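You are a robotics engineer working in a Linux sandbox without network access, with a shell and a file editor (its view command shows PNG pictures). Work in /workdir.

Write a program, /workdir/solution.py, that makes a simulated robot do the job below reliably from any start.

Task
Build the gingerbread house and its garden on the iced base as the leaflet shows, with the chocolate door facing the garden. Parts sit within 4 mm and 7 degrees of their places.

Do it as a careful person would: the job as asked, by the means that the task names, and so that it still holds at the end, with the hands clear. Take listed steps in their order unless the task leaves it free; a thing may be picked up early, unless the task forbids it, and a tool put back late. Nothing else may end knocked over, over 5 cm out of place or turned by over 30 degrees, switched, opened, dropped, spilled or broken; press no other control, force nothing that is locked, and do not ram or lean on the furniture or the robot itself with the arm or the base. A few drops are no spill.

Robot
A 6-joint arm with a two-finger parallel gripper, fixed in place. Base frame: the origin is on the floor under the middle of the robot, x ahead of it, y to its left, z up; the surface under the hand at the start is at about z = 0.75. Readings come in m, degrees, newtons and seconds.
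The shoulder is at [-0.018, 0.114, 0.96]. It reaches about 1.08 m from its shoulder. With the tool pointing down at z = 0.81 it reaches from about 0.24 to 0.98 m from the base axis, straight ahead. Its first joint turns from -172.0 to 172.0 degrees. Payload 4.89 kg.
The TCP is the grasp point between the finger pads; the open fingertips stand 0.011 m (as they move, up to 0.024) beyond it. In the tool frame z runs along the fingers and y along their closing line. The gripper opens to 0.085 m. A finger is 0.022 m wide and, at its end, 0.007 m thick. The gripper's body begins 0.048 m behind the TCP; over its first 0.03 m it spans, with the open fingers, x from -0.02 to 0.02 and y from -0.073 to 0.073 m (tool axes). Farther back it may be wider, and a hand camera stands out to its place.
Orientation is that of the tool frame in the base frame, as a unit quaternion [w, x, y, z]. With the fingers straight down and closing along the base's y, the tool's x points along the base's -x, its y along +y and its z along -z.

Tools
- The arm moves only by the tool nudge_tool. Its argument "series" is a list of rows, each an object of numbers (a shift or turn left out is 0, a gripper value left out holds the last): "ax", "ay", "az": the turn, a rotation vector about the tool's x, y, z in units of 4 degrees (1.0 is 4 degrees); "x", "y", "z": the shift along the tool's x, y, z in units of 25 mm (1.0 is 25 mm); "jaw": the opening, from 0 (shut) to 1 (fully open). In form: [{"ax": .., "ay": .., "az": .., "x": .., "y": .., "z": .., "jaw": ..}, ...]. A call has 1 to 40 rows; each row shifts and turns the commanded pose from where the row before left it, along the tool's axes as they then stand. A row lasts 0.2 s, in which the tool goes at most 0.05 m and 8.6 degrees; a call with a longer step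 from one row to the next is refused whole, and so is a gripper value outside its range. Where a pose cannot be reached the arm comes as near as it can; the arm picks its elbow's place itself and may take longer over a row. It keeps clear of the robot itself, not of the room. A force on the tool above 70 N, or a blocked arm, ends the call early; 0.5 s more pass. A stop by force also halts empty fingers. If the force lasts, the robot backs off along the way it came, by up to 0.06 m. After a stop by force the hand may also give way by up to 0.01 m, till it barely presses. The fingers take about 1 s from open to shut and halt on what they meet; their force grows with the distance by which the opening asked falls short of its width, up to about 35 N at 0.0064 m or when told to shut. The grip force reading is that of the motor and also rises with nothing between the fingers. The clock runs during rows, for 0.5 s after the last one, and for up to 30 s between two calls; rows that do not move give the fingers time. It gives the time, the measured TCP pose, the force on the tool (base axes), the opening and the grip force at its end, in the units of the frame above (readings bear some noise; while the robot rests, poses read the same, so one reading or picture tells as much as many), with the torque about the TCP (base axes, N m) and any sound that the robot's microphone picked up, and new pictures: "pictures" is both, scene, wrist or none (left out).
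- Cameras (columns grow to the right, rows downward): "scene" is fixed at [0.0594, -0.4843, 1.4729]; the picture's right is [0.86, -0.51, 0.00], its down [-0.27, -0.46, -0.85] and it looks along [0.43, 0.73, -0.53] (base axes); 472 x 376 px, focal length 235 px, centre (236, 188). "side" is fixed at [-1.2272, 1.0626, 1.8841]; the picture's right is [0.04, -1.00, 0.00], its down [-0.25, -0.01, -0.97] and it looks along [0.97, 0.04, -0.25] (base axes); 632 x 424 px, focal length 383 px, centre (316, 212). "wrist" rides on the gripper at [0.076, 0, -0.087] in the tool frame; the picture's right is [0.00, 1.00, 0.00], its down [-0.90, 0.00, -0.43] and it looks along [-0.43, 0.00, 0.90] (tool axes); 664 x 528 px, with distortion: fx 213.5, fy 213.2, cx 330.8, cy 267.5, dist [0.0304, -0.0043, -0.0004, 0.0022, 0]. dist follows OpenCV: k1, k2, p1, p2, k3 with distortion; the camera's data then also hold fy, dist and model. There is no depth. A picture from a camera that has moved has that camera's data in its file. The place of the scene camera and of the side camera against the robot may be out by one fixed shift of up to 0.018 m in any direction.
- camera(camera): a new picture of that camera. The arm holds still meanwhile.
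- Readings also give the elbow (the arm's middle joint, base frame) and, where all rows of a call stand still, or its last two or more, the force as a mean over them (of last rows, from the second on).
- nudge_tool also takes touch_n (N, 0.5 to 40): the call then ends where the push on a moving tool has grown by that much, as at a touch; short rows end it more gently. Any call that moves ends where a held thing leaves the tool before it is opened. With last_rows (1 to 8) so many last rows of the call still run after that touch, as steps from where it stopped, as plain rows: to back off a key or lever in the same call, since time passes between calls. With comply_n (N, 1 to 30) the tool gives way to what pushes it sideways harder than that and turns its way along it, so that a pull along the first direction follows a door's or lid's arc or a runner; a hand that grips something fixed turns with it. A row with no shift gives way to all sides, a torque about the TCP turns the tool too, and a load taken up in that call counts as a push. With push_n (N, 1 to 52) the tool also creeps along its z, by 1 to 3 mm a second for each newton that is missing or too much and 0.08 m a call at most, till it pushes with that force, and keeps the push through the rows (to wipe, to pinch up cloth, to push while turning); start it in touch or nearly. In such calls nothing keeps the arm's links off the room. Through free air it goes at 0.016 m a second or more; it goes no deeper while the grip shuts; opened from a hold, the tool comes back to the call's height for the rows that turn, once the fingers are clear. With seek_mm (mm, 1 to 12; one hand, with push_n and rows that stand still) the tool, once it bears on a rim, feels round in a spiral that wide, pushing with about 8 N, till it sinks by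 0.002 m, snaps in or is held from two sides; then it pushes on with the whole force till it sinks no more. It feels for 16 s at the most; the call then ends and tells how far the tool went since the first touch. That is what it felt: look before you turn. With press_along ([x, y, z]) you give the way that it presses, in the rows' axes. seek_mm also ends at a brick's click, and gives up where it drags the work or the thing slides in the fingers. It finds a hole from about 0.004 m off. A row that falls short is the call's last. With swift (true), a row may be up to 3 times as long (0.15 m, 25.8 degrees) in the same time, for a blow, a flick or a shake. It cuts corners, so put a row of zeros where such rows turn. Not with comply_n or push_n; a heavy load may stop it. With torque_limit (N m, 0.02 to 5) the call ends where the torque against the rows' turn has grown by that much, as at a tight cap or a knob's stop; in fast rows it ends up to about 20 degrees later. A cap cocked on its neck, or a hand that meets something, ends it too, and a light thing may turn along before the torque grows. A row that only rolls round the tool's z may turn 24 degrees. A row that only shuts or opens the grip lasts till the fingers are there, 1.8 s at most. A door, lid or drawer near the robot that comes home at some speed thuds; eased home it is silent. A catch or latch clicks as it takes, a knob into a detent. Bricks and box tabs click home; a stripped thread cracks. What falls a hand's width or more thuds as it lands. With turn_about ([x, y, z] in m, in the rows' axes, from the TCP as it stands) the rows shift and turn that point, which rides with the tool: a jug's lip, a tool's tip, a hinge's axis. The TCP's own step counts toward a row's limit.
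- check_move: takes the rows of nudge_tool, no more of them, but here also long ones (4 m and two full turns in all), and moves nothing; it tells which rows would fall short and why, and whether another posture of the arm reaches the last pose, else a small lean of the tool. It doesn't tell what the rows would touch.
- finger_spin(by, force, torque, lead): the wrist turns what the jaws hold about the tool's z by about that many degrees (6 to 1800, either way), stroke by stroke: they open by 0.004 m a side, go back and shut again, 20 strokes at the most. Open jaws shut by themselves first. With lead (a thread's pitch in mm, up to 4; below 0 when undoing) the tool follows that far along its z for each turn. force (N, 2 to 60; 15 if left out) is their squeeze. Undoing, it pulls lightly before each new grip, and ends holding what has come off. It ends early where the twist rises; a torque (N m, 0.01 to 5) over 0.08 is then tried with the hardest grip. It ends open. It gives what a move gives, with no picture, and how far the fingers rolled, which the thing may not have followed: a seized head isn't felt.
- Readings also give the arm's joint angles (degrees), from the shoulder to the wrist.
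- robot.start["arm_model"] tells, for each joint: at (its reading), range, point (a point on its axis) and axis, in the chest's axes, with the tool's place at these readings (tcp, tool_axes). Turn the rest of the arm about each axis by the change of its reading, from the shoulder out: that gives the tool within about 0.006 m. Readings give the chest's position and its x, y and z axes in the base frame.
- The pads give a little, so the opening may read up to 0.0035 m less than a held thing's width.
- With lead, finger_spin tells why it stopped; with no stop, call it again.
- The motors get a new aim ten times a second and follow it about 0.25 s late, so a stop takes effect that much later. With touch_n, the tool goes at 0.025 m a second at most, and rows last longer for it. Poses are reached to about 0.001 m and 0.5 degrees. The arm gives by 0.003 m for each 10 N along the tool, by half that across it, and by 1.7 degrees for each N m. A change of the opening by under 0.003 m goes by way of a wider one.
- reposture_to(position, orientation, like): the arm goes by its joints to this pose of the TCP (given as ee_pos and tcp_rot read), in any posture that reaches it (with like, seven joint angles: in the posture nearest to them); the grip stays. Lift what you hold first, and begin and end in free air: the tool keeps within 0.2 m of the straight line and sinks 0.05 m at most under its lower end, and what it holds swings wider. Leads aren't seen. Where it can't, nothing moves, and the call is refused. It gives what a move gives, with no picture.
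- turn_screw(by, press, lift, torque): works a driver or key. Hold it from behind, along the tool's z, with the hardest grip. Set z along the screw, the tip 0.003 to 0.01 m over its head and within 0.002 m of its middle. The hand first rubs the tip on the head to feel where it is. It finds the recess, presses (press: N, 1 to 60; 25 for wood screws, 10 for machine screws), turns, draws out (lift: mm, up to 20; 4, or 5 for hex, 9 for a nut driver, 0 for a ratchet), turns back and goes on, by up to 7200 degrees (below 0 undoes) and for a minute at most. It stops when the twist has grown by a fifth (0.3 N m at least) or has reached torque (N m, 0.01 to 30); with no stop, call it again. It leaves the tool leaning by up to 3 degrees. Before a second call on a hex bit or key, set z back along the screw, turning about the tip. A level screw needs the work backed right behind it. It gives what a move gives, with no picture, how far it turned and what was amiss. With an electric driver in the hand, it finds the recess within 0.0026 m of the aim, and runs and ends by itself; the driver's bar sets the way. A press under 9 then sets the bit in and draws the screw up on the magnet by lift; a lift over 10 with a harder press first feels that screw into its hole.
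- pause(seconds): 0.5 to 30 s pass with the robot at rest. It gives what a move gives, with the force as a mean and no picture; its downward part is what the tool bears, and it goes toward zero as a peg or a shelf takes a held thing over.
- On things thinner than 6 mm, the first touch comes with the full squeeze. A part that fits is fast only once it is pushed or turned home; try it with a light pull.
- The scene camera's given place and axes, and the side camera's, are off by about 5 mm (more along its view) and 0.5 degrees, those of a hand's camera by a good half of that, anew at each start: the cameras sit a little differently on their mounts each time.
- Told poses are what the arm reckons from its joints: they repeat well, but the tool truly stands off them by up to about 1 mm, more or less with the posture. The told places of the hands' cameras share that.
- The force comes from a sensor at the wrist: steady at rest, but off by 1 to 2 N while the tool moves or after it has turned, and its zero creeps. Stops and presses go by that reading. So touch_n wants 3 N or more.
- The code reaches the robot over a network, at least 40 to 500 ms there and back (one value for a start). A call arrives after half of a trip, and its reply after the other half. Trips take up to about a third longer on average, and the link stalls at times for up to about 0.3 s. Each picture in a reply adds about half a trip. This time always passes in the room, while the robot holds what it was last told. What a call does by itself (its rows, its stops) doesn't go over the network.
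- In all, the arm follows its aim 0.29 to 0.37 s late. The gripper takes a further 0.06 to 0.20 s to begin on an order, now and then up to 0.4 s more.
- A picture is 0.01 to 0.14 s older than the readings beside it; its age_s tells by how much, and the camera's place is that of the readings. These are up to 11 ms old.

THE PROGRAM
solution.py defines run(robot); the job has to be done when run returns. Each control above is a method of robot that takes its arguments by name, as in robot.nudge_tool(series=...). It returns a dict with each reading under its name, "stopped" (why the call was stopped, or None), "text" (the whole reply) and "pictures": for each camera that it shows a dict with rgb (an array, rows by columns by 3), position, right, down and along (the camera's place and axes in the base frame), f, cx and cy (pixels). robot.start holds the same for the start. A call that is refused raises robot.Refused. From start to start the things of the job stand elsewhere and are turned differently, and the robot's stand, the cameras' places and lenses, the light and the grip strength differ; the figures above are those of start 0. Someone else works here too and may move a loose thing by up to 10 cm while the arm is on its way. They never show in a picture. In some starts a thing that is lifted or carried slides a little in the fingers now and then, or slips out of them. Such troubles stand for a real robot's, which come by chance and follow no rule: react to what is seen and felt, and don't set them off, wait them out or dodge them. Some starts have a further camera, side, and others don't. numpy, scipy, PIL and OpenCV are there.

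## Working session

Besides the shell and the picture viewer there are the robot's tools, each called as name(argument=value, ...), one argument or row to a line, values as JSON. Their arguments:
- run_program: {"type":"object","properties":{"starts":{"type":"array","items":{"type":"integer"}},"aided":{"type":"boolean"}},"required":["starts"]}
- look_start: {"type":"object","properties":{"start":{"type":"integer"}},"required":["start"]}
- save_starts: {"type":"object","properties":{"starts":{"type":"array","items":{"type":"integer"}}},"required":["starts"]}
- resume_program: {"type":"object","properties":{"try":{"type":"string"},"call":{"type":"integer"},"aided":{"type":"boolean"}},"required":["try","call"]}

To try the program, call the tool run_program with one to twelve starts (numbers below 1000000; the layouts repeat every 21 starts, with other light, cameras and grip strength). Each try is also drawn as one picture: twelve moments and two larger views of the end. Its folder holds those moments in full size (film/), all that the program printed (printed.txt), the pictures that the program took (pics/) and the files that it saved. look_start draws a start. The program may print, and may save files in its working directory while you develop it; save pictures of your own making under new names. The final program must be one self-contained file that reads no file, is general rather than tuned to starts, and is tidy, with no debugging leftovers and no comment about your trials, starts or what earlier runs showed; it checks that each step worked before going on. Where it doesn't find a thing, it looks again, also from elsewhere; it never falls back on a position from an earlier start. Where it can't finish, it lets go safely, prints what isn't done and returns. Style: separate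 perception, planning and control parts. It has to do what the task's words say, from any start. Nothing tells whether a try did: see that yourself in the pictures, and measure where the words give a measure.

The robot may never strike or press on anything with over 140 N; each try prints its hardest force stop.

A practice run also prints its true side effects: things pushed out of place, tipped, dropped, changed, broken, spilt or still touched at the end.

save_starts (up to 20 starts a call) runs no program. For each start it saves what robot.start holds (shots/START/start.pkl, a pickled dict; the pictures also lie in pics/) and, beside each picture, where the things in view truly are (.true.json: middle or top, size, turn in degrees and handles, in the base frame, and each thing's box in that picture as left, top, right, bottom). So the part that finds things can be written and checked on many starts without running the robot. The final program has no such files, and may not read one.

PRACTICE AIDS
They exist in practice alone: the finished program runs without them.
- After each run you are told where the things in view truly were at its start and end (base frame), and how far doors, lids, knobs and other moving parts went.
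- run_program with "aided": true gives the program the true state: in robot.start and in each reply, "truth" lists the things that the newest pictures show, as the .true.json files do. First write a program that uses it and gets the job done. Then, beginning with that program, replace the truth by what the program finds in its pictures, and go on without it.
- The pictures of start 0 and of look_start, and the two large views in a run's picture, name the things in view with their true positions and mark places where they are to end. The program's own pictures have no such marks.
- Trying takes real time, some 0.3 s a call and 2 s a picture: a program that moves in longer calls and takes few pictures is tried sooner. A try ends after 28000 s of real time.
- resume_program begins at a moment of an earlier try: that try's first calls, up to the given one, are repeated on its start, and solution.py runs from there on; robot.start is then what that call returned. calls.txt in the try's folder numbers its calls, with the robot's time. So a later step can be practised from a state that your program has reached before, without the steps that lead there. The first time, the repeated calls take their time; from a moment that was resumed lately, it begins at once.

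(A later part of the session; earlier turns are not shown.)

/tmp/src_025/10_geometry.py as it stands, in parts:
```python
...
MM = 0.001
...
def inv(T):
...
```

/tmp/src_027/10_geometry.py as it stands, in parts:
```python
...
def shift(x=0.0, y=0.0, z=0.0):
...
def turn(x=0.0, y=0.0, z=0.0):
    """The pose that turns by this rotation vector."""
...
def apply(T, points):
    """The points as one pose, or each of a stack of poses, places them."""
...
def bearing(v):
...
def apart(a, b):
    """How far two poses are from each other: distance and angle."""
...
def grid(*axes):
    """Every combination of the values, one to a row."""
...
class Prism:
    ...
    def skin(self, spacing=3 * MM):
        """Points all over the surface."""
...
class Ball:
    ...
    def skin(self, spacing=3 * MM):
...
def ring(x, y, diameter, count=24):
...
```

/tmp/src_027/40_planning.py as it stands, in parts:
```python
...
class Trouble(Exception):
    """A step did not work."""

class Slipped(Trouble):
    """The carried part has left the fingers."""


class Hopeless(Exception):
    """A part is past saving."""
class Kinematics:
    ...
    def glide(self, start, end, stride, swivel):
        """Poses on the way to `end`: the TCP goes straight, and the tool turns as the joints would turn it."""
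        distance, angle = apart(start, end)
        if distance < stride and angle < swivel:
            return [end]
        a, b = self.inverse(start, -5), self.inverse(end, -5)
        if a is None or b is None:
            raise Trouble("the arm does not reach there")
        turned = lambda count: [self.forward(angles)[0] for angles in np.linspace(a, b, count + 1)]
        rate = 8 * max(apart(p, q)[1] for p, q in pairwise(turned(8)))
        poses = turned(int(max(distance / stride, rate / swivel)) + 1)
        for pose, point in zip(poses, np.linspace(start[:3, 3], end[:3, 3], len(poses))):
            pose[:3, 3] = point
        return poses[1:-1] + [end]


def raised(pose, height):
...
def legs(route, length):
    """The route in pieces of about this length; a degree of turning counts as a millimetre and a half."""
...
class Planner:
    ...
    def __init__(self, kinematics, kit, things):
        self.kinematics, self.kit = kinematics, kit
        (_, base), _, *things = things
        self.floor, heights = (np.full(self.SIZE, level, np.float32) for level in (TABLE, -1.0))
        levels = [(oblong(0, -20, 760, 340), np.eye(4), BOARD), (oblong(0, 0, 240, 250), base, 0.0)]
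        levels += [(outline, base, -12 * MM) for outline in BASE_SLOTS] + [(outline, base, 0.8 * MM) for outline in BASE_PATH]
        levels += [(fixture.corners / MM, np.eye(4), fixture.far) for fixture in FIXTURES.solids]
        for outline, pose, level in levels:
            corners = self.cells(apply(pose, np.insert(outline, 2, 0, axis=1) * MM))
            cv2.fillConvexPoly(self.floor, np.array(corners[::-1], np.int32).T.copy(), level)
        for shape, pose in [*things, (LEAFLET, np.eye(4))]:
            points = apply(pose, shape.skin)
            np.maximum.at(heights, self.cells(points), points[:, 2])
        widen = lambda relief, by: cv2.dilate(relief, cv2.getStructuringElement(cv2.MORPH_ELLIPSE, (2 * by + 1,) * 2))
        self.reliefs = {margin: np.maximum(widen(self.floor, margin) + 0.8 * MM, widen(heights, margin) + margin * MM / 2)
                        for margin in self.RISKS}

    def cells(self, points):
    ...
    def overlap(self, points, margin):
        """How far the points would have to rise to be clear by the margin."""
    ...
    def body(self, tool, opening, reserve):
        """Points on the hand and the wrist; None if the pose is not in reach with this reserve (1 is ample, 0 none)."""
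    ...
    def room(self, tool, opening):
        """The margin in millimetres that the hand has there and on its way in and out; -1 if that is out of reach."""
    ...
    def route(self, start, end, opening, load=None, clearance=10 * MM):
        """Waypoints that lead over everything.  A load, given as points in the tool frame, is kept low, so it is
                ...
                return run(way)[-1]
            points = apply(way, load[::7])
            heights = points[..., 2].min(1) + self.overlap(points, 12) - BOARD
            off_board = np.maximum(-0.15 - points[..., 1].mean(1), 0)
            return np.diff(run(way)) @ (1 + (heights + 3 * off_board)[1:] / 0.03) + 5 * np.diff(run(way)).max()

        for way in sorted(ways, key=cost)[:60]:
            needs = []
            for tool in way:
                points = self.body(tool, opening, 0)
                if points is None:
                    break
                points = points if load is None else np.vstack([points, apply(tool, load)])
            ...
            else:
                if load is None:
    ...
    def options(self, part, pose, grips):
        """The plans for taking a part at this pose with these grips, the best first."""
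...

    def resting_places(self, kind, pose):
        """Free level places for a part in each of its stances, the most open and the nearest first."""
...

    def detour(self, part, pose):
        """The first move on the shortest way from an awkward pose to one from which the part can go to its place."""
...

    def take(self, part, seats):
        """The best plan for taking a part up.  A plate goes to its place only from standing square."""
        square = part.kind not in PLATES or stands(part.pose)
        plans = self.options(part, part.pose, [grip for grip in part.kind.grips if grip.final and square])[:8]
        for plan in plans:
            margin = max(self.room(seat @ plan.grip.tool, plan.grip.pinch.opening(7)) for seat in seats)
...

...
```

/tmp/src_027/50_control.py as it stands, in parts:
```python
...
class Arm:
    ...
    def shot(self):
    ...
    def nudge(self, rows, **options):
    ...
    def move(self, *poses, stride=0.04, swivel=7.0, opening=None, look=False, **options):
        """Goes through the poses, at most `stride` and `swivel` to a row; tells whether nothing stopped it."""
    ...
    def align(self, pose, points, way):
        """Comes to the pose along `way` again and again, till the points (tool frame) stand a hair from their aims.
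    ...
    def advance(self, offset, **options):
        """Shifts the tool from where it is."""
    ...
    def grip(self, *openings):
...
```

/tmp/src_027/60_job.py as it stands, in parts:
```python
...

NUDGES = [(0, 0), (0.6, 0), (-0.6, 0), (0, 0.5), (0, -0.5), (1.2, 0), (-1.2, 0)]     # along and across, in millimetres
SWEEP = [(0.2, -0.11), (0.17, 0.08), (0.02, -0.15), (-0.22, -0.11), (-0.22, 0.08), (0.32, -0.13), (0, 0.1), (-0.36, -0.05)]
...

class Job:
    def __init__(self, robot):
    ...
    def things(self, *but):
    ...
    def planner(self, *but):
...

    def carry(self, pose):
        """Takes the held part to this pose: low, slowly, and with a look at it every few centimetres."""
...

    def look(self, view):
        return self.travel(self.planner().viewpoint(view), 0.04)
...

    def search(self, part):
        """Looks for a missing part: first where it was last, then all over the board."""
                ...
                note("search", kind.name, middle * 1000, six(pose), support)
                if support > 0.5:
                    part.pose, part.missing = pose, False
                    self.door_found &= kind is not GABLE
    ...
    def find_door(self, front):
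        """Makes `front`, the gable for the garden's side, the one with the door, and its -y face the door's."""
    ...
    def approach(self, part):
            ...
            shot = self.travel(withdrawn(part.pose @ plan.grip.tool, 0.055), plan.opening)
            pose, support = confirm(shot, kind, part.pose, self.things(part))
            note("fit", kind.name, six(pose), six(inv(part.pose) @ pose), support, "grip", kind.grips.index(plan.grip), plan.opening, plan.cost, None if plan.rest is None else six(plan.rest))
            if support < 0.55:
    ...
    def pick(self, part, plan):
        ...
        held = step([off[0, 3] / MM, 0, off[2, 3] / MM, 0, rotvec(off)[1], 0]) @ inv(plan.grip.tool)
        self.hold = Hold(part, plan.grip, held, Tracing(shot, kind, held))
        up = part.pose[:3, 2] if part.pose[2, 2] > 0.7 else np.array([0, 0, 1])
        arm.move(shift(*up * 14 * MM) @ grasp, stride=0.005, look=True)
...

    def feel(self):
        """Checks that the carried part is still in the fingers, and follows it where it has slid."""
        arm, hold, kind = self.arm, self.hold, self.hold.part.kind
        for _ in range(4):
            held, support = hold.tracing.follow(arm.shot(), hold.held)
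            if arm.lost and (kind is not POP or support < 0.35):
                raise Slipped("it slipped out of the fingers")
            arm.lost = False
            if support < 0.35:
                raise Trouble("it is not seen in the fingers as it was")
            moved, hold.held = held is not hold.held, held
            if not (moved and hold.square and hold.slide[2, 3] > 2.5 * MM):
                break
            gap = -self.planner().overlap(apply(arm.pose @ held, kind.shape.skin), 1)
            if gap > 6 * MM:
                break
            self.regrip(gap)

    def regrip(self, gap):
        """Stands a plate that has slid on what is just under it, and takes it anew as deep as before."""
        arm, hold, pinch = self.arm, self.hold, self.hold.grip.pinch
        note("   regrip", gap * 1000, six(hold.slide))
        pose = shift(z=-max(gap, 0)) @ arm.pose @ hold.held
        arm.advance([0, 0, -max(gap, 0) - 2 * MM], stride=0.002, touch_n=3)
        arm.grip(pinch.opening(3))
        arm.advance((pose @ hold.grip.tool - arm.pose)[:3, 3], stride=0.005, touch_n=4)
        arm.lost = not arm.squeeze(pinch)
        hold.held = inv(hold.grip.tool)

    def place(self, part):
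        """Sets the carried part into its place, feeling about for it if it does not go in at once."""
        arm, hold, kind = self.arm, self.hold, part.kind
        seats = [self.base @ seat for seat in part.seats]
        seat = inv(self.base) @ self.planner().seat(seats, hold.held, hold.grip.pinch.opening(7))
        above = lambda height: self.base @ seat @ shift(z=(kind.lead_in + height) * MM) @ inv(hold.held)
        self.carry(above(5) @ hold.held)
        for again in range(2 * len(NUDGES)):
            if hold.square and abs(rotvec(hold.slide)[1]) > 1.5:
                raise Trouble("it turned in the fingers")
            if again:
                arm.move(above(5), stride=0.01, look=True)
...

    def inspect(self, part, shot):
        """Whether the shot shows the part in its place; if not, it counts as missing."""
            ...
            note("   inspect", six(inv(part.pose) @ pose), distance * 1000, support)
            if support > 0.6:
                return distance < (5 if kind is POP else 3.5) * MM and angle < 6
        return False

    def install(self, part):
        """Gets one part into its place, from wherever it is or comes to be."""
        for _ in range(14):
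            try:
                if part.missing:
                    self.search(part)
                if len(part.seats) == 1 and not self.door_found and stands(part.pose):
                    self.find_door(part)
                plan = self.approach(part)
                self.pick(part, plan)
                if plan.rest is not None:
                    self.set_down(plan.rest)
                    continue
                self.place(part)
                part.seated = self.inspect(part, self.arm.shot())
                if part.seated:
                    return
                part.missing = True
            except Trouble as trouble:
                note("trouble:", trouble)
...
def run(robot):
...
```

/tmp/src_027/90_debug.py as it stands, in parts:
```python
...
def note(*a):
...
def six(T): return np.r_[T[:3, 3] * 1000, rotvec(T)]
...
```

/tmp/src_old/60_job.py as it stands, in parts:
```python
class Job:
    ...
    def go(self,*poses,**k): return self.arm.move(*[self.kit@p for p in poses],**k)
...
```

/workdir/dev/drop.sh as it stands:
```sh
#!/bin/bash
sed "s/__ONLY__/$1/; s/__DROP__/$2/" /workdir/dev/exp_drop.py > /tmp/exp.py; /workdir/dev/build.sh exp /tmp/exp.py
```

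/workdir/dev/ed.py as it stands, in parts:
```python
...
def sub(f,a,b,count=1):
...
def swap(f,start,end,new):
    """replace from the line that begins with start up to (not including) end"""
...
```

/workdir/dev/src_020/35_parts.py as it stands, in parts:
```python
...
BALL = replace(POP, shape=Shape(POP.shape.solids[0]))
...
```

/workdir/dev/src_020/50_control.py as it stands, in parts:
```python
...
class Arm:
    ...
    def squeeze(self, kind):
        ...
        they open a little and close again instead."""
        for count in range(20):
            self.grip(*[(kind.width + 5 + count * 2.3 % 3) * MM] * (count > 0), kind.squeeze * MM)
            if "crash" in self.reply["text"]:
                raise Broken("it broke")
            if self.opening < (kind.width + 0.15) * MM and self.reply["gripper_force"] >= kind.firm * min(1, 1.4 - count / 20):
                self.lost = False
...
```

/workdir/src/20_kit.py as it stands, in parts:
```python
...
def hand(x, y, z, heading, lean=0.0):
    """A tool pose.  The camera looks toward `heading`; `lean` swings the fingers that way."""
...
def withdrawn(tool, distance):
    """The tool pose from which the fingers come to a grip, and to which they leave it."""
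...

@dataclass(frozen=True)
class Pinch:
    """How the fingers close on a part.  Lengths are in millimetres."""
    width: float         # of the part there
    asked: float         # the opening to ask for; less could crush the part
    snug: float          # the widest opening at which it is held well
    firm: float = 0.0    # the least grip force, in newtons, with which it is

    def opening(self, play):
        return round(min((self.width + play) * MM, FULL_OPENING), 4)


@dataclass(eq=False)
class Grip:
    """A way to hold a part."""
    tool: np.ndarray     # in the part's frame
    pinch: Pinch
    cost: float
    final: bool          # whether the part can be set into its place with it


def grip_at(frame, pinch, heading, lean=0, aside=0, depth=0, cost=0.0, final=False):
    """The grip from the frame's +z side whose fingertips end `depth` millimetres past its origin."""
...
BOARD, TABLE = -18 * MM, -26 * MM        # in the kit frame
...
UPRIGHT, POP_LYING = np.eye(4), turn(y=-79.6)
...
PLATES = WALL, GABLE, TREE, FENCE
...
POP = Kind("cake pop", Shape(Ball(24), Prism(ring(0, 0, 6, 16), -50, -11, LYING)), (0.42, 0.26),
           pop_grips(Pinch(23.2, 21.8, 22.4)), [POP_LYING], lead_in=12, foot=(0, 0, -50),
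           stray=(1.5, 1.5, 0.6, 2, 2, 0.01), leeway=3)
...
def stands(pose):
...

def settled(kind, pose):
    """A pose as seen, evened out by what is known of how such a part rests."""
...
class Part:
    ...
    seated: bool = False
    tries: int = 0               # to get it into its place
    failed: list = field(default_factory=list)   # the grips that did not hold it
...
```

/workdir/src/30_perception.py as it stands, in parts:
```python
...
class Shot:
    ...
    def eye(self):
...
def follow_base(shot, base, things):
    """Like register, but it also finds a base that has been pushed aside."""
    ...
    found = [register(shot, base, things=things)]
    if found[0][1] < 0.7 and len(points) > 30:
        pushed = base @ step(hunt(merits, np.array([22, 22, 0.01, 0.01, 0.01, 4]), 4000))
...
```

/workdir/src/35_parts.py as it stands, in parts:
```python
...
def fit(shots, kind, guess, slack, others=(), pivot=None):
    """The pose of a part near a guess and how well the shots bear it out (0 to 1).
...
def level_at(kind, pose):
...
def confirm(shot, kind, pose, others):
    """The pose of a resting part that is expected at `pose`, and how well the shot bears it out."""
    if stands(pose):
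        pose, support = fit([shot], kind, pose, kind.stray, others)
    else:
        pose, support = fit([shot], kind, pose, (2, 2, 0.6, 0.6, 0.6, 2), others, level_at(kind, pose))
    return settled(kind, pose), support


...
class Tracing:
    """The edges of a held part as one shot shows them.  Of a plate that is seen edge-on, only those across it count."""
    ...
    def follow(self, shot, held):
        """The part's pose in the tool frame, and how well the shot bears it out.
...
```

```bash
cd /workdir/dev && cat > /tmp/t.py <<'E'
from ed import *
sub('30_perception.py','found[0][1] < 0.7 and','found[0][1] < 0.85 and')
sub('40_planning.py','''            for tool in way:
                points = self.body(tool, opening, 0)
''','''            for tool, gone in zip(way, run(way)):
                points = self.body(tool, opening, 0 if gone > 0.04 else -1)
''')
swap('40_planning.py','    def resting_places(self','    def detour(self','''    def free_places(self, kind, turned, spots, margin):
        """The poses at those spots where a part that is turned so can rest, with this margin all round."""
        turned = turned @ inv(kind.shape.middle)
        turned = shift(z=-apply(turned, kind.shape.skin)[:, 2].min()) @ turned
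        points = spots[:, None] + apply(turned, kind.shape.skin[::3])
        levels = self.floor[self.cells(points)].max(1)
        borne = (levels[:, None] - self.hollows[self.cells(points)] < MM).mean(1)
        even = borne >= (0.7 if kind in PLATES and abs(turned[2, 1]) > 0.9 else 1)
        free = even & (levels >= BOARD - MM) & (self.overlap(points, margin) < levels + 2 * MM)
        return [shift(*spot[:2], level) @ turned for spot, level in zip(spots[free], levels[free])]

    def resting_places(self, kind, pose):
        """Free level places for a part in each of its stances, the most open and the nearest first."""
        spots = grid(np.arange(-0.33, 0.28, 0.03), np.arange(-0.165, 0.11, 0.025), [0])
        around = np.insert(ring(0, 0, 0.1, 8) + ring(0, 0, 0.2, 12), 2, 0, axis=1)
        crowding = np.maximum(self.reliefs[12][self.cells(spots[:, None] + around)] - BOARD, 0).mean(1)
        spots = spots[np.argsort(crowding + 0.06 * np.linalg.norm(spots - pose[:3, 3], axis=1))]
        places = [entry for stance, yaw in product(kind.stances, range(0, 360, 45))
                  for entry in enumerate(self.free_places(kind, turn(z=yaw) @ stance, spots, 7)[:12:2])]
        return [place for _, place in sorted(places, key=lambda entry: entry[0])]

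    def landing(self, kind, pose, grip):
        """The nearest place to stand a plate that is at this pose, with room for the hand and for some error."""
        spots = grid(np.arange(-0.35, 0.3, 0.008), np.arange(-0.17, 0.13, 0.008), [0])
        yaw = bearing(pose[:3, 0])
        places = [place for way in {yaw, yaw // 90 * 90, yaw // 90 * 90 + 90}
                  for place in self.free_places(kind, turn(z=way), spots, 12)]
        for place in sorted(places, key=lambda place: np.dot(apart(place, pose), [1, MM])):
            if self.room(shift(z=-6 * MM) @ place @ grip.tool, grip.pinch.opening(12)) >= 7:
                return place
        raise Trouble("there is no room to set it down")

''')
sub('40_planning.py','''        self.reliefs = {margin''','''        self.hollows = -widen(-self.floor, 4)
        self.reliefs = {margin''')
sub('40_planning.py','''        """The best plan for taking a part up.  A plate goes to its place only from standing square."""
        square = part.kind not in PLATES or stands(part.pose)
        plans = self.options(part, part.pose, [grip for grip in part.kind.grips if grip.final and square])[:8]
''','''        """The best plan for taking a part up."""
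        grips = [grip for grip in part.kind.grips if grip.final and ready(part.kind, part.pose)]
        plans = self.options(part, part.pose, grips)[:8]
''')
sub('20_kit.py','''def settled(kind, pose):''','''def ready(kind, pose):
    """Whether a part rests so that, once gripped, it is known well enough to go straight to its place."""
    if kind is POP:
        return abs(pose[2, 2] - POP_LYING[2, 2]) < 1e-4 or pose[2, 2] > 0.97
    return kind not in PLATES or stands(pose)


def settled(kind, pose):''')
# ---------- job
swap('60_job.py','NUDGES = [','SWEEP = ','''NUDGES = [(0, 0), (1, 0), (-1, 0), (0, 0.8), (0, -0.8), (0, 0), (1.8, 0), (-1.8, 0)]     # along and across, in leeways
''')
swap('60_job.py','@dataclass\nclass Hold','class Job','''@dataclass
class Hold:
    """The part in the hand.  Its `pose` stays the one that it was taken from."""
    part: Part
    plan: Plan
    held: np.ndarray     # its pose in the tool frame
    tracing: Tracing

    @property
    def square(self):
        """Whether it is a plate that is held by its faces."""
        return self.part.kind in PLATES and abs(self.plan.grip.tool[1, 1]) > 0.9

    @property
    def loose(self):
        """Whether it has moved too far in the fingers to be set into its place."""
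        slide = shift(z=-12 * MM) @ self.held @ self.plan.grip.tool @ shift(z=12 * MM)
        distance, angle = apart(slide, np.eye(4))
        return distance > 8.5 * MM or angle > 8 or self.square and (abs(slide[0, 3]) > 3 * MM or angle > 1.5)


''')
swap('60_job.py','    def carry(self','    def look(self','''    def route_for(self, pose, clearance):
        arm, hold = self.arm, self.hold
        load = apply(hold.held, hold.part.kind.shape.skin)
        return self.planner().route(arm.pose, pose @ inv(hold.held), round(arm.opening, 3), load, clearance)

    def carry(self, pose):
        """Takes the held part to this pose: low, slowly, and with a look at it every few centimetres."""
        hold, clearance = self.hold, 4.5 * MM
        for _ in range(6):
            held = hold.held
            for leg in legs(self.route_for(pose, clearance), 0.04 if hold.square else 0.1):
                arrived = self.arm.move(*leg, stride=0.012, touch_n=5, look=True)
                self.feel()
                if not arrived or hold.held is not held:
                    break
            else:
                return
            clearance += 3 * MM * (hold.held is held)
        raise Trouble("it could not be carried there")

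''')
sub('60_job.py','''    def search(self, part):''','''    def follow_base(self, shot):
        """The base's pose in this shot.  Where it has been pushed, the parts on it have gone along."""
        load = [(self.hold.part.kind.shape, shot.tool @ self.hold.held)] if self.hold else []
        base, share = follow_base(shot, self.base, self.things()[1:] + load)
        note("   register", six(base), share)
        if share < 0.65:
            raise Trouble("the base is not where it was")
        if np.dot(apart(base, self.base), [1, 2 * MM]) > 1.5 * MM:
            level = shift(*base[:2, 3]) @ turn(z=bearing(base[:3, 0]))
            for part in self.parts:
                if part.seated:
                    part.pose = level @ inv(self.base) @ part.pose
            self.base = level
        return base

    def search(self, part):''')
sub('60_job.py','if support > 0.5:\n                    part.pose, part.missing','if support > 0.6:\n                    part.pose, part.missing')
sub('60_job.py','''        self.hold = Hold(part, plan.grip, held, Tracing(shot, kind, held))
''','''        self.hold = Hold(part, plan, held, Tracing(shot, kind, held))
''')
swap('60_job.py','    def feel(self):','    def inspect(self','''    def feel(self):
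        """Checks that the carried part is still well in the fingers, and follows it where it has slid a little."""
        arm, hold = self.arm, self.hold
        hold.held, support = hold.tracing.follow(arm.shot(), hold.held)
        arm.lost &= support < 0.6
        if arm.lost or support < 0.4 or hold.loose:
            raise Trouble("it has slipped in the fingers")

    def place(self, part):
        """Sets the carried part into its place, feeling about for it if it does not go in at once."""
        arm, hold, kind = self.arm, self.hold, part.kind
        seats = [self.base @ seat for seat in part.seats]
        seat = inv(self.base) @ self.planner().seat(seats, hold.held, hold.plan.grip.pinch.opening(7))
        above = seat @ shift(z=(kind.lead_in + 5) * MM)
        self.carry(self.base @ above)
        for _ in NUDGES:
            goal = self.follow_base(arm.shot()) @ seat
            if self.insert(goal, np.multiply(NUDGES[part.misses % len(NUDGES)], kind.leeway), part):
                return self.let_go(goal)
            arm.move(shift(*goal[:3, 2] * 5 * MM) @ self.base @ above @ inv(hold.held), stride=0.01, look=True)
            self.feel()
        raise Hopeless("it does not go into its place")

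    def insert(self, goal, nudge, part):
        """Brings the carried part's feet over their places and lowers it, a short way at first; tells whether it went in."""
        arm, hold, kind, way = self.arm, self.hold, part.kind, -goal[:3, 2]
        height = kind.lead_in + 2.5
        arm.align(goal @ shift(*nudge * MM, height * MM) @ inv(hold.held), apply(hold.held, kind.feet), way)
        part.misses += 1
        for depth in (7, height - 7.3) if height > 9 else (height - 0.3,):
            arm.advance(way * depth * MM, stride=0.0015 if depth < 20 else 0.003, touch_n=5, look=True)
            self.feel()
            height -= depth
            errors = apply(inv(goal) @ arm.pose @ hold.held, kind.feet) - kind.feet - [0, 0, height * MM]
            note("   seated", six(inv(goal) @ arm.pose @ hold.held), errors.ravel() * 1000)
            if errors[:, 2].max() > 2.3 * MM or np.abs(errors[:, :2]).max() > (2.5 + kind.leeway) * MM:
                return False
        return True

    def let_go(self, pose):
        """Opens the fingers on the carried part, which is at this pose, and leaves it."""
        hold, self.hold = self.hold, None
        hold.part.pose = pose
        self.arm.grip(hold.plan.grip.pinch.opening(7))
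        self.arm.move(withdrawn(self.arm.pose, 0.055), stride=0.012, look=True)

    def set_down(self, pose):
        """Lowers the carried part gently from a little above this pose till it rests, and lets go."""
        arm, hold = self.arm, self.hold
        aim = min(pose @ hold.plan.grip.tool, pose @ inv(hold.held), key=lambda tool: tool[2, 3])
        arm.move(raised(aim, arm.pose[2, 3]), stride=0.005, touch_n=5)
        for _ in range(2):
            if arm.pose[2, 3] > aim[2, 3] + 2 * MM:
                arm.move(shift(z=-MM) @ aim, stride=0.002, touch_n=3)
        self.let_go(pose)

    def free_hand(self):
        """Sets the carried part down safely, however it hangs in the fingers.  If it has gone, it counts as missing."""
        arm, hold, part = self.arm, self.hold, self.hold.part
        hold.held = inv(hold.plan.grip.tool)
        here = arm.pose @ hold.held
        try:
            if arm.lost:
                raise Trouble("it is gone")
            if apart(raised(part.pose, here[2, 3]), here) < (3 * MM, 3) and hold.plan.rest is None:
                return self.set_down(part.pose)
            pose = part.pose if hold.plan.rest is None else hold.plan.rest
            if hold.square and stands(here):
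                pose = self.planner().landing(part.kind, here, hold.plan.grip)
            note("   landing", six(pose))
            arm.move(*self.route_for(shift(z=0.025) @ pose, 0.025), stride=0.012, touch_n=5)
            if arm.lost or apart(arm.pose @ hold.held, shift(z=0.025) @ pose)[0] > 5 * MM:
                raise Trouble("it could not be carried there")
            self.set_down(pose)
        except Trouble as trouble:
            note("trouble again:", trouble)
            if not arm.lost:
                lowest = apply(arm.pose @ hold.held, part.kind.shape.skin)[:, 2].min()
                arm.advance([0, 0, BOARD - lowest], stride=0.003, touch_n=3)
            part.missing = True
            self.let_go(arm.pose @ hold.held)

''')
sub('60_job.py','''                    self.set_down(plan.rest)
                    continue''','''                    self.carry(shift(z=0.008) @ plan.rest)
                    self.set_down(plan.rest)
                    continue''')
sub('60_job.py','''        for _ in range(14):
            try:
                if part.missing:''','''        for count in range(20):
            try:
                if count:
                    self.follow_base(self.look(hand(*self.base[:2, 3] + [0, -0.02], 0.19, 90, -10)))
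                if part.missing:''')
sub('20_kit.py','''    tries: int = 0               # to get it into its place''','''    misses: int = 0              # of its place''')
sub('40_planning.py','''class Slipped(Trouble):
    """The carried part has left the fingers."""


''','')
s=open('exp_drop.py').read().replace('raise Slipped','raise Trouble').replace('hold.grip.pinch','hold.plan.grip.pinch'); open('exp_drop.py','w').write(s)
E
python3 - < /tmp/t.py; grep -n "tries\|Slipped" ../src/*.py
```

```text
../src/30_perception.py:156:    """The six numbers, each within about its slack, for the move that scores best; by random tries that close in.
../src/30_perception.py:161:        tries = np.vstack([elite, random.choice(elite, count) + random.normal(0, scatter, (count, 6)) * slack])
../src/30_perception.py:162:        elite = tries[np.argsort(0.5 * ((tries / slack) ** 2).sum(1) - merits(steps(tries), reach))[:30]]
../src/35_parts.py:216:        tries = np.repeat(elite[:count], 30, 0) @ steps(moves.reshape(-1, 6))
../src/35_parts.py:217:        merit = merits(tries, 0.5 + scatter / 3).reshape(count, 30)
../src/35_parts.py:218:        elite = tries[np.arange(count) * 30 + merit.argmax(1)][np.argsort(-merit.max(1))]
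```

```bash
cd /workdir/dev && cat > /tmp/t.py <<'E'
from ed import *
swap('60_job.py','NUDGES = [','SWEEP = ','')
sub('40_planning.py','''@dataclass
class Plan:''','''def nudge(misses):
    """Where to aim after so many misses, along and across in leeways: a spiral round the reckoned place."""
    angle = np.radians(137.5) * (misses - 1)
    return np.sqrt(misses % 12) * np.array([0.6 * np.cos(angle), 0.3 * np.sin(angle)])


@dataclass
class Plan:''')
swap('60_job.py','    def feel(self):','    def let_go(self','''    def watch(self):
        """Follows the carried part where it has slid in the fingers; tells whether it is seen in them."""
        arm, hold = self.arm, self.hold
        hold.held, support = hold.tracing.follow(arm.shot(), hold.held)
        arm.lost &= support < 0.6
        return support > 0.4 and not arm.lost

    def feel(self):
        if not self.watch() or self.hold.loose:
            raise Trouble("it has slipped in the fingers")

    def place(self, part):
        """Sets the carried part into its place, feeling about for it if it does not go in at once."""
        arm, hold, kind = self.arm, self.hold, part.kind
        seats = [self.base @ seat for seat in part.seats]
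        seat = inv(self.base) @ self.planner().seat(seats, hold.held, hold.plan.grip.pinch.opening(7))
        self.carry(self.base @ seat @ shift(z=(kind.lead_in + 5) * MM))
        for _ in range(4):
            base = self.follow_base(arm.shot())
            if base is None:
                raise Trouble("the base is not where it was")
            above = base @ seat @ shift(*nudge(part.misses) * kind.leeway * MM, (kind.lead_in + 2.5) * MM)
            arm.align(above @ inv(hold.held), apply(hold.held, kind.feet), -above[:3, 2])
            if self.insert(base @ seat):
                return self.let_go(base @ seat)
            part.misses += 1
            arm.move(above @ shift(z=4 * MM) @ inv(hold.held), stride=0.01, look=True)
            self.feel()
        raise Trouble("it does not go into its place")

    def insert(self, goal):
        """Lowers the carried part into its place, a short way at first; tells whether it went in or fell there."""
        arm, hold, kind = self.arm, self.hold, self.hold.part.kind
        start = kind.lead_in + 2.5
        for high, low in pairwise([start, start - 7, 0.3] if start > 9 else [start, 0.3]):
            arm.advance(goal[:3, 2] * (low - high) * MM, stride=0.0015 if high - low < 20 else 0.003, touch_n=5, look=True)
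            seen = self.watch()
            if arm.lost:
                break
            errors = (apply(inv(goal) @ arm.pose @ hold.held, kind.feet) - kind.feet) / MM
            note("   seated", six(inv(goal) @ arm.pose @ hold.held), errors.ravel(), seen)
            if not seen or errors[:, 2].max() > low + 2.2 or np.abs(errors[:, :2]).max() > 2.5 + kind.leeway:
                return False
        return True

''')
swap('60_job.py','    def set_down(self','    def inspect(self','''    def set_down(self, pose, beyond=MM):
        """Lowers the carried part gently from a little above this pose till it rests, and lets go."""
        arm, aim = self.arm, pose @ self.hold.plan.grip.tool
        arm.move(raised(aim, arm.pose[2, 3]), stride=0.005, touch_n=5)
        for _ in range(2):
            if arm.pose[2, 3] > aim[2, 3] + 2 * MM:
                arm.move(shift(z=-beyond) @ aim, stride=0.002, touch_n=3)
        self.let_go(pose)

    def free_hand(self):
        """Sets the carried part down safely, however it hangs in the fingers.  If it has gone, it counts as missing."""
        arm, hold, part, plan = self.arm, self.hold, self.hold.part, self.hold.plan
        hold.held = inv(plan.grip.tool)
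        here = arm.pose @ hold.held
        try:
            if arm.lost:
                raise Trouble("it is gone")
            if np.dot(apart(raised(part.pose, here[2, 3]), here), [1, MM]) < 4 * MM:
                return self.set_down(part.pose)
            pose, beyond = (part.pose if plan.rest is None else plan.rest), MM
            if hold.square and plan.rest is None:
                pose, beyond = self.planner().landing(part.kind, here, plan.grip), 6 * MM
            note("   landing", six(pose))
            if not arm.move(*self.route_for(shift(z=0.025) @ pose, 0.025), stride=0.012, touch_n=8):
                raise Trouble("it could not be carried there")
            self.set_down(pose, beyond)
        except Trouble as trouble:
            note("trouble again:", trouble)
            if not arm.lost:
                lowest = apply(arm.pose @ hold.held, part.kind.shape.skin)[:, 2].min()
                arm.advance([0, 0, BOARD - lowest], stride=0.003, touch_n=3)
            part.missing = True
            self.let_go(arm.pose @ hold.held)

''')
sub('60_job.py','''        """The base's pose in this shot.  Where it has been pushed, the parts on it have gone along."""''','''        """The base's pose in this shot, if it shows.  Where it has been pushed, the parts on it have gone along."""''')
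sub('60_job.py','''        if share < 0.65:
            raise Trouble("the base is not where it was")
''','''        if share < 0.55:
            return None
''')
sub('60_job.py','''                    self.find_door(part)
''','''                    self.find_door(part)
                if self.sits(part):
                    part.seated = True
                    return
''')
swap('60_job.py','    def inspect(self','    def install(self','''    def sits(self, part):
        """Whether the part is thought to be in its place."""
        seats = [self.base @ seat for seat in part.seats]
        if part.kind is POP:
            return np.linalg.norm(seats[0][:3, 3] - part.pose[:3, 3]) < 8 * MM and part.pose[2, 3] < seats[0][2, 3] + 2 * MM
        middle = part.kind.shape.middle
        return any(distance < 3 * MM and angle < 5 for distance, angle in (apart(seat @ middle, part.pose @ middle) for seat in seats))

    def inspect(self, part, shot):
        """Looks at a part that has been let go in its place; it counts as missing if the shot does not show it there."""
        kind = part.kind
        for scale in (1, 3):
            slack = scale * np.array([1.5, 1.5, 0.3, 0.01, 0.01, 0.01] if kind is POP else [0.7] * 6)
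            pose, support = fit([shot], BALL if kind is POP else kind, part.pose, slack, self.things(part))
            note("   inspect", six(inv(part.pose) @ pose), support)
            if support > 0.6:
                part.pose = pose
                break
        part.seated = support > 0.6 and self.sits(part)
        part.missing = not part.seated

''')
sub('60_job.py','''                part.seated = self.inspect(part, self.arm.shot())
                if part.seated:
                    return
                part.missing = True
''','''                self.inspect(part, self.arm.shot())
                if part.seated:
                    return
''')
sub('60_job.py','''            pose, support = confirm(shot, kind, part.pose, self.things(part))
''','''            pose, support = confirm(shot, kind, part.pose, self.things(part))
''')
sub('35_parts.py','''    if stands(pose):
        pose, support = fit([shot], kind, pose, kind.stray, others)
    else:
        pose, support = fit([shot], kind, pose, (2, 2, 0.6, 0.6, 0.6, 2), others, level_at(kind, pose))
    return settled(kind, pose), support
''','''    slack, pivot = (kind.stray, pose) if stands(pose) else ((2, 2, 0.6, 0.6, 0.6, 2), level_at(kind, pose))
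    found, support = fit([shot], kind, pose, slack, others, pivot)
    if support < 0.75:
        wider = fit([shot], kind, pose, np.multiply(slack, [3.5, 2.5, 1, 1, 1, 2.5]), others, pivot)
        found, support = max((found, support), wider, key=lambda entry: entry[1])
    return settled(kind, found), support
''')
E
python3 - < /tmp/t.py; ./drop.sh "[7,9,10,11,12]" "[]"
```

```text
(no output)
```

run_program(
  starts=[107,109,111],
  aided=true,
)

```text
start 107: the program ran to its end; ended at 526 s after 188 calls; force stops 0; side effects: none; picture: runs/028_start107/film.png
truly, at the start (base frame, m): gingerbread wall middle [0.445, 0.424, 0.794], turned -135.0 degrees; door gable middle [0.377, 0.492, 0.808], turned -135.0 degrees; roof panel middle [0.318, 0.318, 0.772], turned 135.0 degrees; biscuit tree middle [0.7, 0.17, 0.799], turned -135.0 degrees; biscuit fence middle [0.767, 0.103, 0.78], turned -135.0 degrees; cake pop middle [0.636, 0.109, 0.766], turned 72.0 degrees; gingerbread wall middle [0.414, 0.456, 0.794], turned -135.0 degrees; plain gable middle [0.343, 0.527, 0.808], turned -135.0 degrees; roof panel middle [0.23, 0.407, 0.772], turned 135.0 degrees; biscuit tree middle [0.732, 0.138, 0.799], turned -135.0 degrees; biscuit fence middle [0.799, 0.071, 0.78], turned -135.0 degrees; cake pop middle [0.696, 0.025, 0.791], turned 135.0 degrees; candy stick middle [0.619, -0.011, 0.77], turned 45.0 degrees; iced base middle [0.534, 0.258, 0.767], turned -45.0 degrees; grey pastry board middle [0.52, 0.244, 0.761], turned -45.0 degrees; gingerbread leaflet middle [0.727, 0.504, 0.883], turned -44.0 degrees
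truly, at the end (base frame, m): gingerbread wall middle [0.445, 0.424, 0.794], turned -135.0 degrees; door gable middle [0.377, 0.493, 0.808], turned -135.0 degrees; roof panel middle [0.318, 0.318, 0.772], turned 135.0 degrees; biscuit tree middle [0.438, 0.284, 0.806], turned 135.0 degrees; biscuit fence middle [0.418, 0.229, 0.787], turned 135.0 degrees; cake pop middle [0.468, 0.243, 0.796], turned 135.0 degrees; gingerbread wall middle [0.414, 0.456, 0.794], turned -135.0 degrees; plain gable middle [0.343, 0.527, 0.808], turned -135.0 degrees; roof panel middle [0.23, 0.407, 0.772], turned 135.0 degrees; biscuit tree middle [0.732, 0.138, 0.799], turned -135.0 degrees; biscuit fence middle [0.505, 0.142, 0.787], turned -45.0 degrees; cake pop middle [0.518, 0.192, 0.796], turned 150.0 degrees; candy stick middle [0.619, -0.011, 0.77], turned 45.0 degrees; iced base middle [0.534, 0.258, 0.767], turned -45.0 degrees; grey pastry board middle [0.52, 0.244, 0.761], turned -45.0 degrees; gingerbread leaflet middle [0.727, 0.504, 0.883], turned -44.0 degrees

start 109: the program ran to its end; ended at 423 s after 185 calls; force stops 0; side effects: none; picture: runs/028_start109/film.png
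truly, at the start (base frame, m): gingerbread wall middle [0.481, 0.53, 0.794], turned -135.0 degrees; door gable middle [0.413, 0.599, 0.808], turned -135.0 degrees; roof panel middle [0.354, 0.424, 0.772], turned 135.0 degrees; biscuit tree middle [0.735, 0.276, 0.799], turned -135.0 degrees; gingerbread wall middle [0.449, 0.562, 0.794], turned -135.0 degrees; plain gable middle [0.378, 0.633, 0.808], turned -135.0 degrees; roof panel middle [0.265, 0.513, 0.772], turned 135.0 degrees; biscuit fence middle [0.834, 0.177, 0.78], turned -135.0 degrees; cake pop middle [0.428, 0.239, 0.761], turned -81.0 degrees; candy stick middle [0.654, 0.095, 0.77], turned 45.0 degrees; iced base middle [0.569, 0.364, 0.767], turned -45.0 degrees; grey pastry board middle [0.555, 0.35, 0.761], turned -45.0 degrees
truly, at the end (base frame, m): gingerbread wall middle [0.481, 0.53, 0.794], turned -135.0 degrees; door gable middle [0.413, 0.599, 0.808], turned -135.0 degrees; roof panel middle [0.354, 0.424, 0.772], turned 135.0 degrees; biscuit tree middle [0.474, 0.389, 0.806], turned 135.0 degrees; biscuit fence middle [0.453, 0.335, 0.787], turned 135.0 degrees; cake pop middle [0.501, 0.347, 0.796], turned 171.0 degrees; gingerbread wall middle [0.449, 0.562, 0.794], turned -135.0 degrees; plain gable middle [0.378, 0.633, 0.808], turned -135.0 degrees; roof panel middle [0.265, 0.513, 0.772], turned 135.0 degrees; biscuit tree middle [0.767, 0.244, 0.799], turned -135.0 degrees; biscuit fence middle [0.54, 0.247, 0.787], turned -45.0 degrees; cake pop middle [0.554, 0.298, 0.796], turned 66.0 degrees; candy stick middle [0.654, 0.095, 0.77], turned 45.0 degrees; iced base middle [0.569, 0.364, 0.767], turned -45.0 degrees; grey pastry board middle [0.555, 0.35, 0.761], turned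 -45.0 degrees; gingerbread leaflet middle [0.747, 0.573, 0.883], turned -42.0 degrees

start 111: the program ran to its end; ended at 443 s after 179 calls; force stops 0; side effects: none; picture: runs/028_start111/film.png
truly, at the start (base frame, m): gingerbread wall middle [0.481, 0.46, 0.794], turned -135.0 degrees; door gable middle [0.413, 0.528, 0.808], turned -135.0 degrees; roof panel middle [0.354, 0.354, 0.772], turned 135.0 degrees; biscuit tree middle [0.735, 0.205, 0.799], turned -135.0 degrees; biscuit fence middle [0.803, 0.138, 0.78], turned -135.0 degrees; cake pop middle [0.583, 0.025, 0.766], turned -146.0 degrees; gingerbread wall middle [0.449, 0.491, 0.794], turned -135.0 degrees; plain gable middle [0.378, 0.562, 0.808], turned -135.0 degrees; roof panel middle [0.265, 0.442, 0.772], turned 135.0 degrees; biscuit tree middle [0.767, 0.173, 0.799], turned -135.0 degrees; biscuit fence middle [0.834, 0.106, 0.78], turned -135.0 degrees; cake pop middle [0.517, 0.111, 0.766], turned 98.0 degrees; candy stick middle [0.654, 0.025, 0.77], turned 45.0 degrees
truly, at the end (base frame, m): gingerbread wall middle [0.481, 0.46, 0.794], turned -135.0 degrees; door gable middle [0.413, 0.528, 0.808], turned -135.0 degrees; roof panel middle [0.354, 0.354, 0.772], turned 135.0 degrees; biscuit tree middle [0.473, 0.319, 0.806], turned 135.0 degrees; biscuit fence middle [0.452, 0.264, 0.787], turned 135.0 degrees; cake pop middle [0.554, 0.227, 0.796], turned 140.0 degrees; gingerbread wall middle [0.449, 0.491, 0.794], turned -135.0 degrees; plain gable middle [0.378, 0.562, 0.808], turned -135.0 degrees; roof panel middle [0.265, 0.442, 0.772], turned 135.0 degrees; biscuit tree middle [0.767, 0.173, 0.799], turned -135.0 degrees; biscuit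 fence middle [0.54, 0.177, 0.787], turned -45.0 degrees; cake pop middle [0.503, 0.278, 0.796], turned 172.0 degrees; candy stick middle [0.654, 0.025, 0.77], turned 45.0 degrees; iced base middle [0.569, 0.293, 0.767], turned -45.0 degrees; grey pastry board middle [0.555, 0.279, 0.761], turned -45.0 degrees; gingerbread leaflet middle [0.761, 0.495, 0.883], turned -41.0 degrees
```

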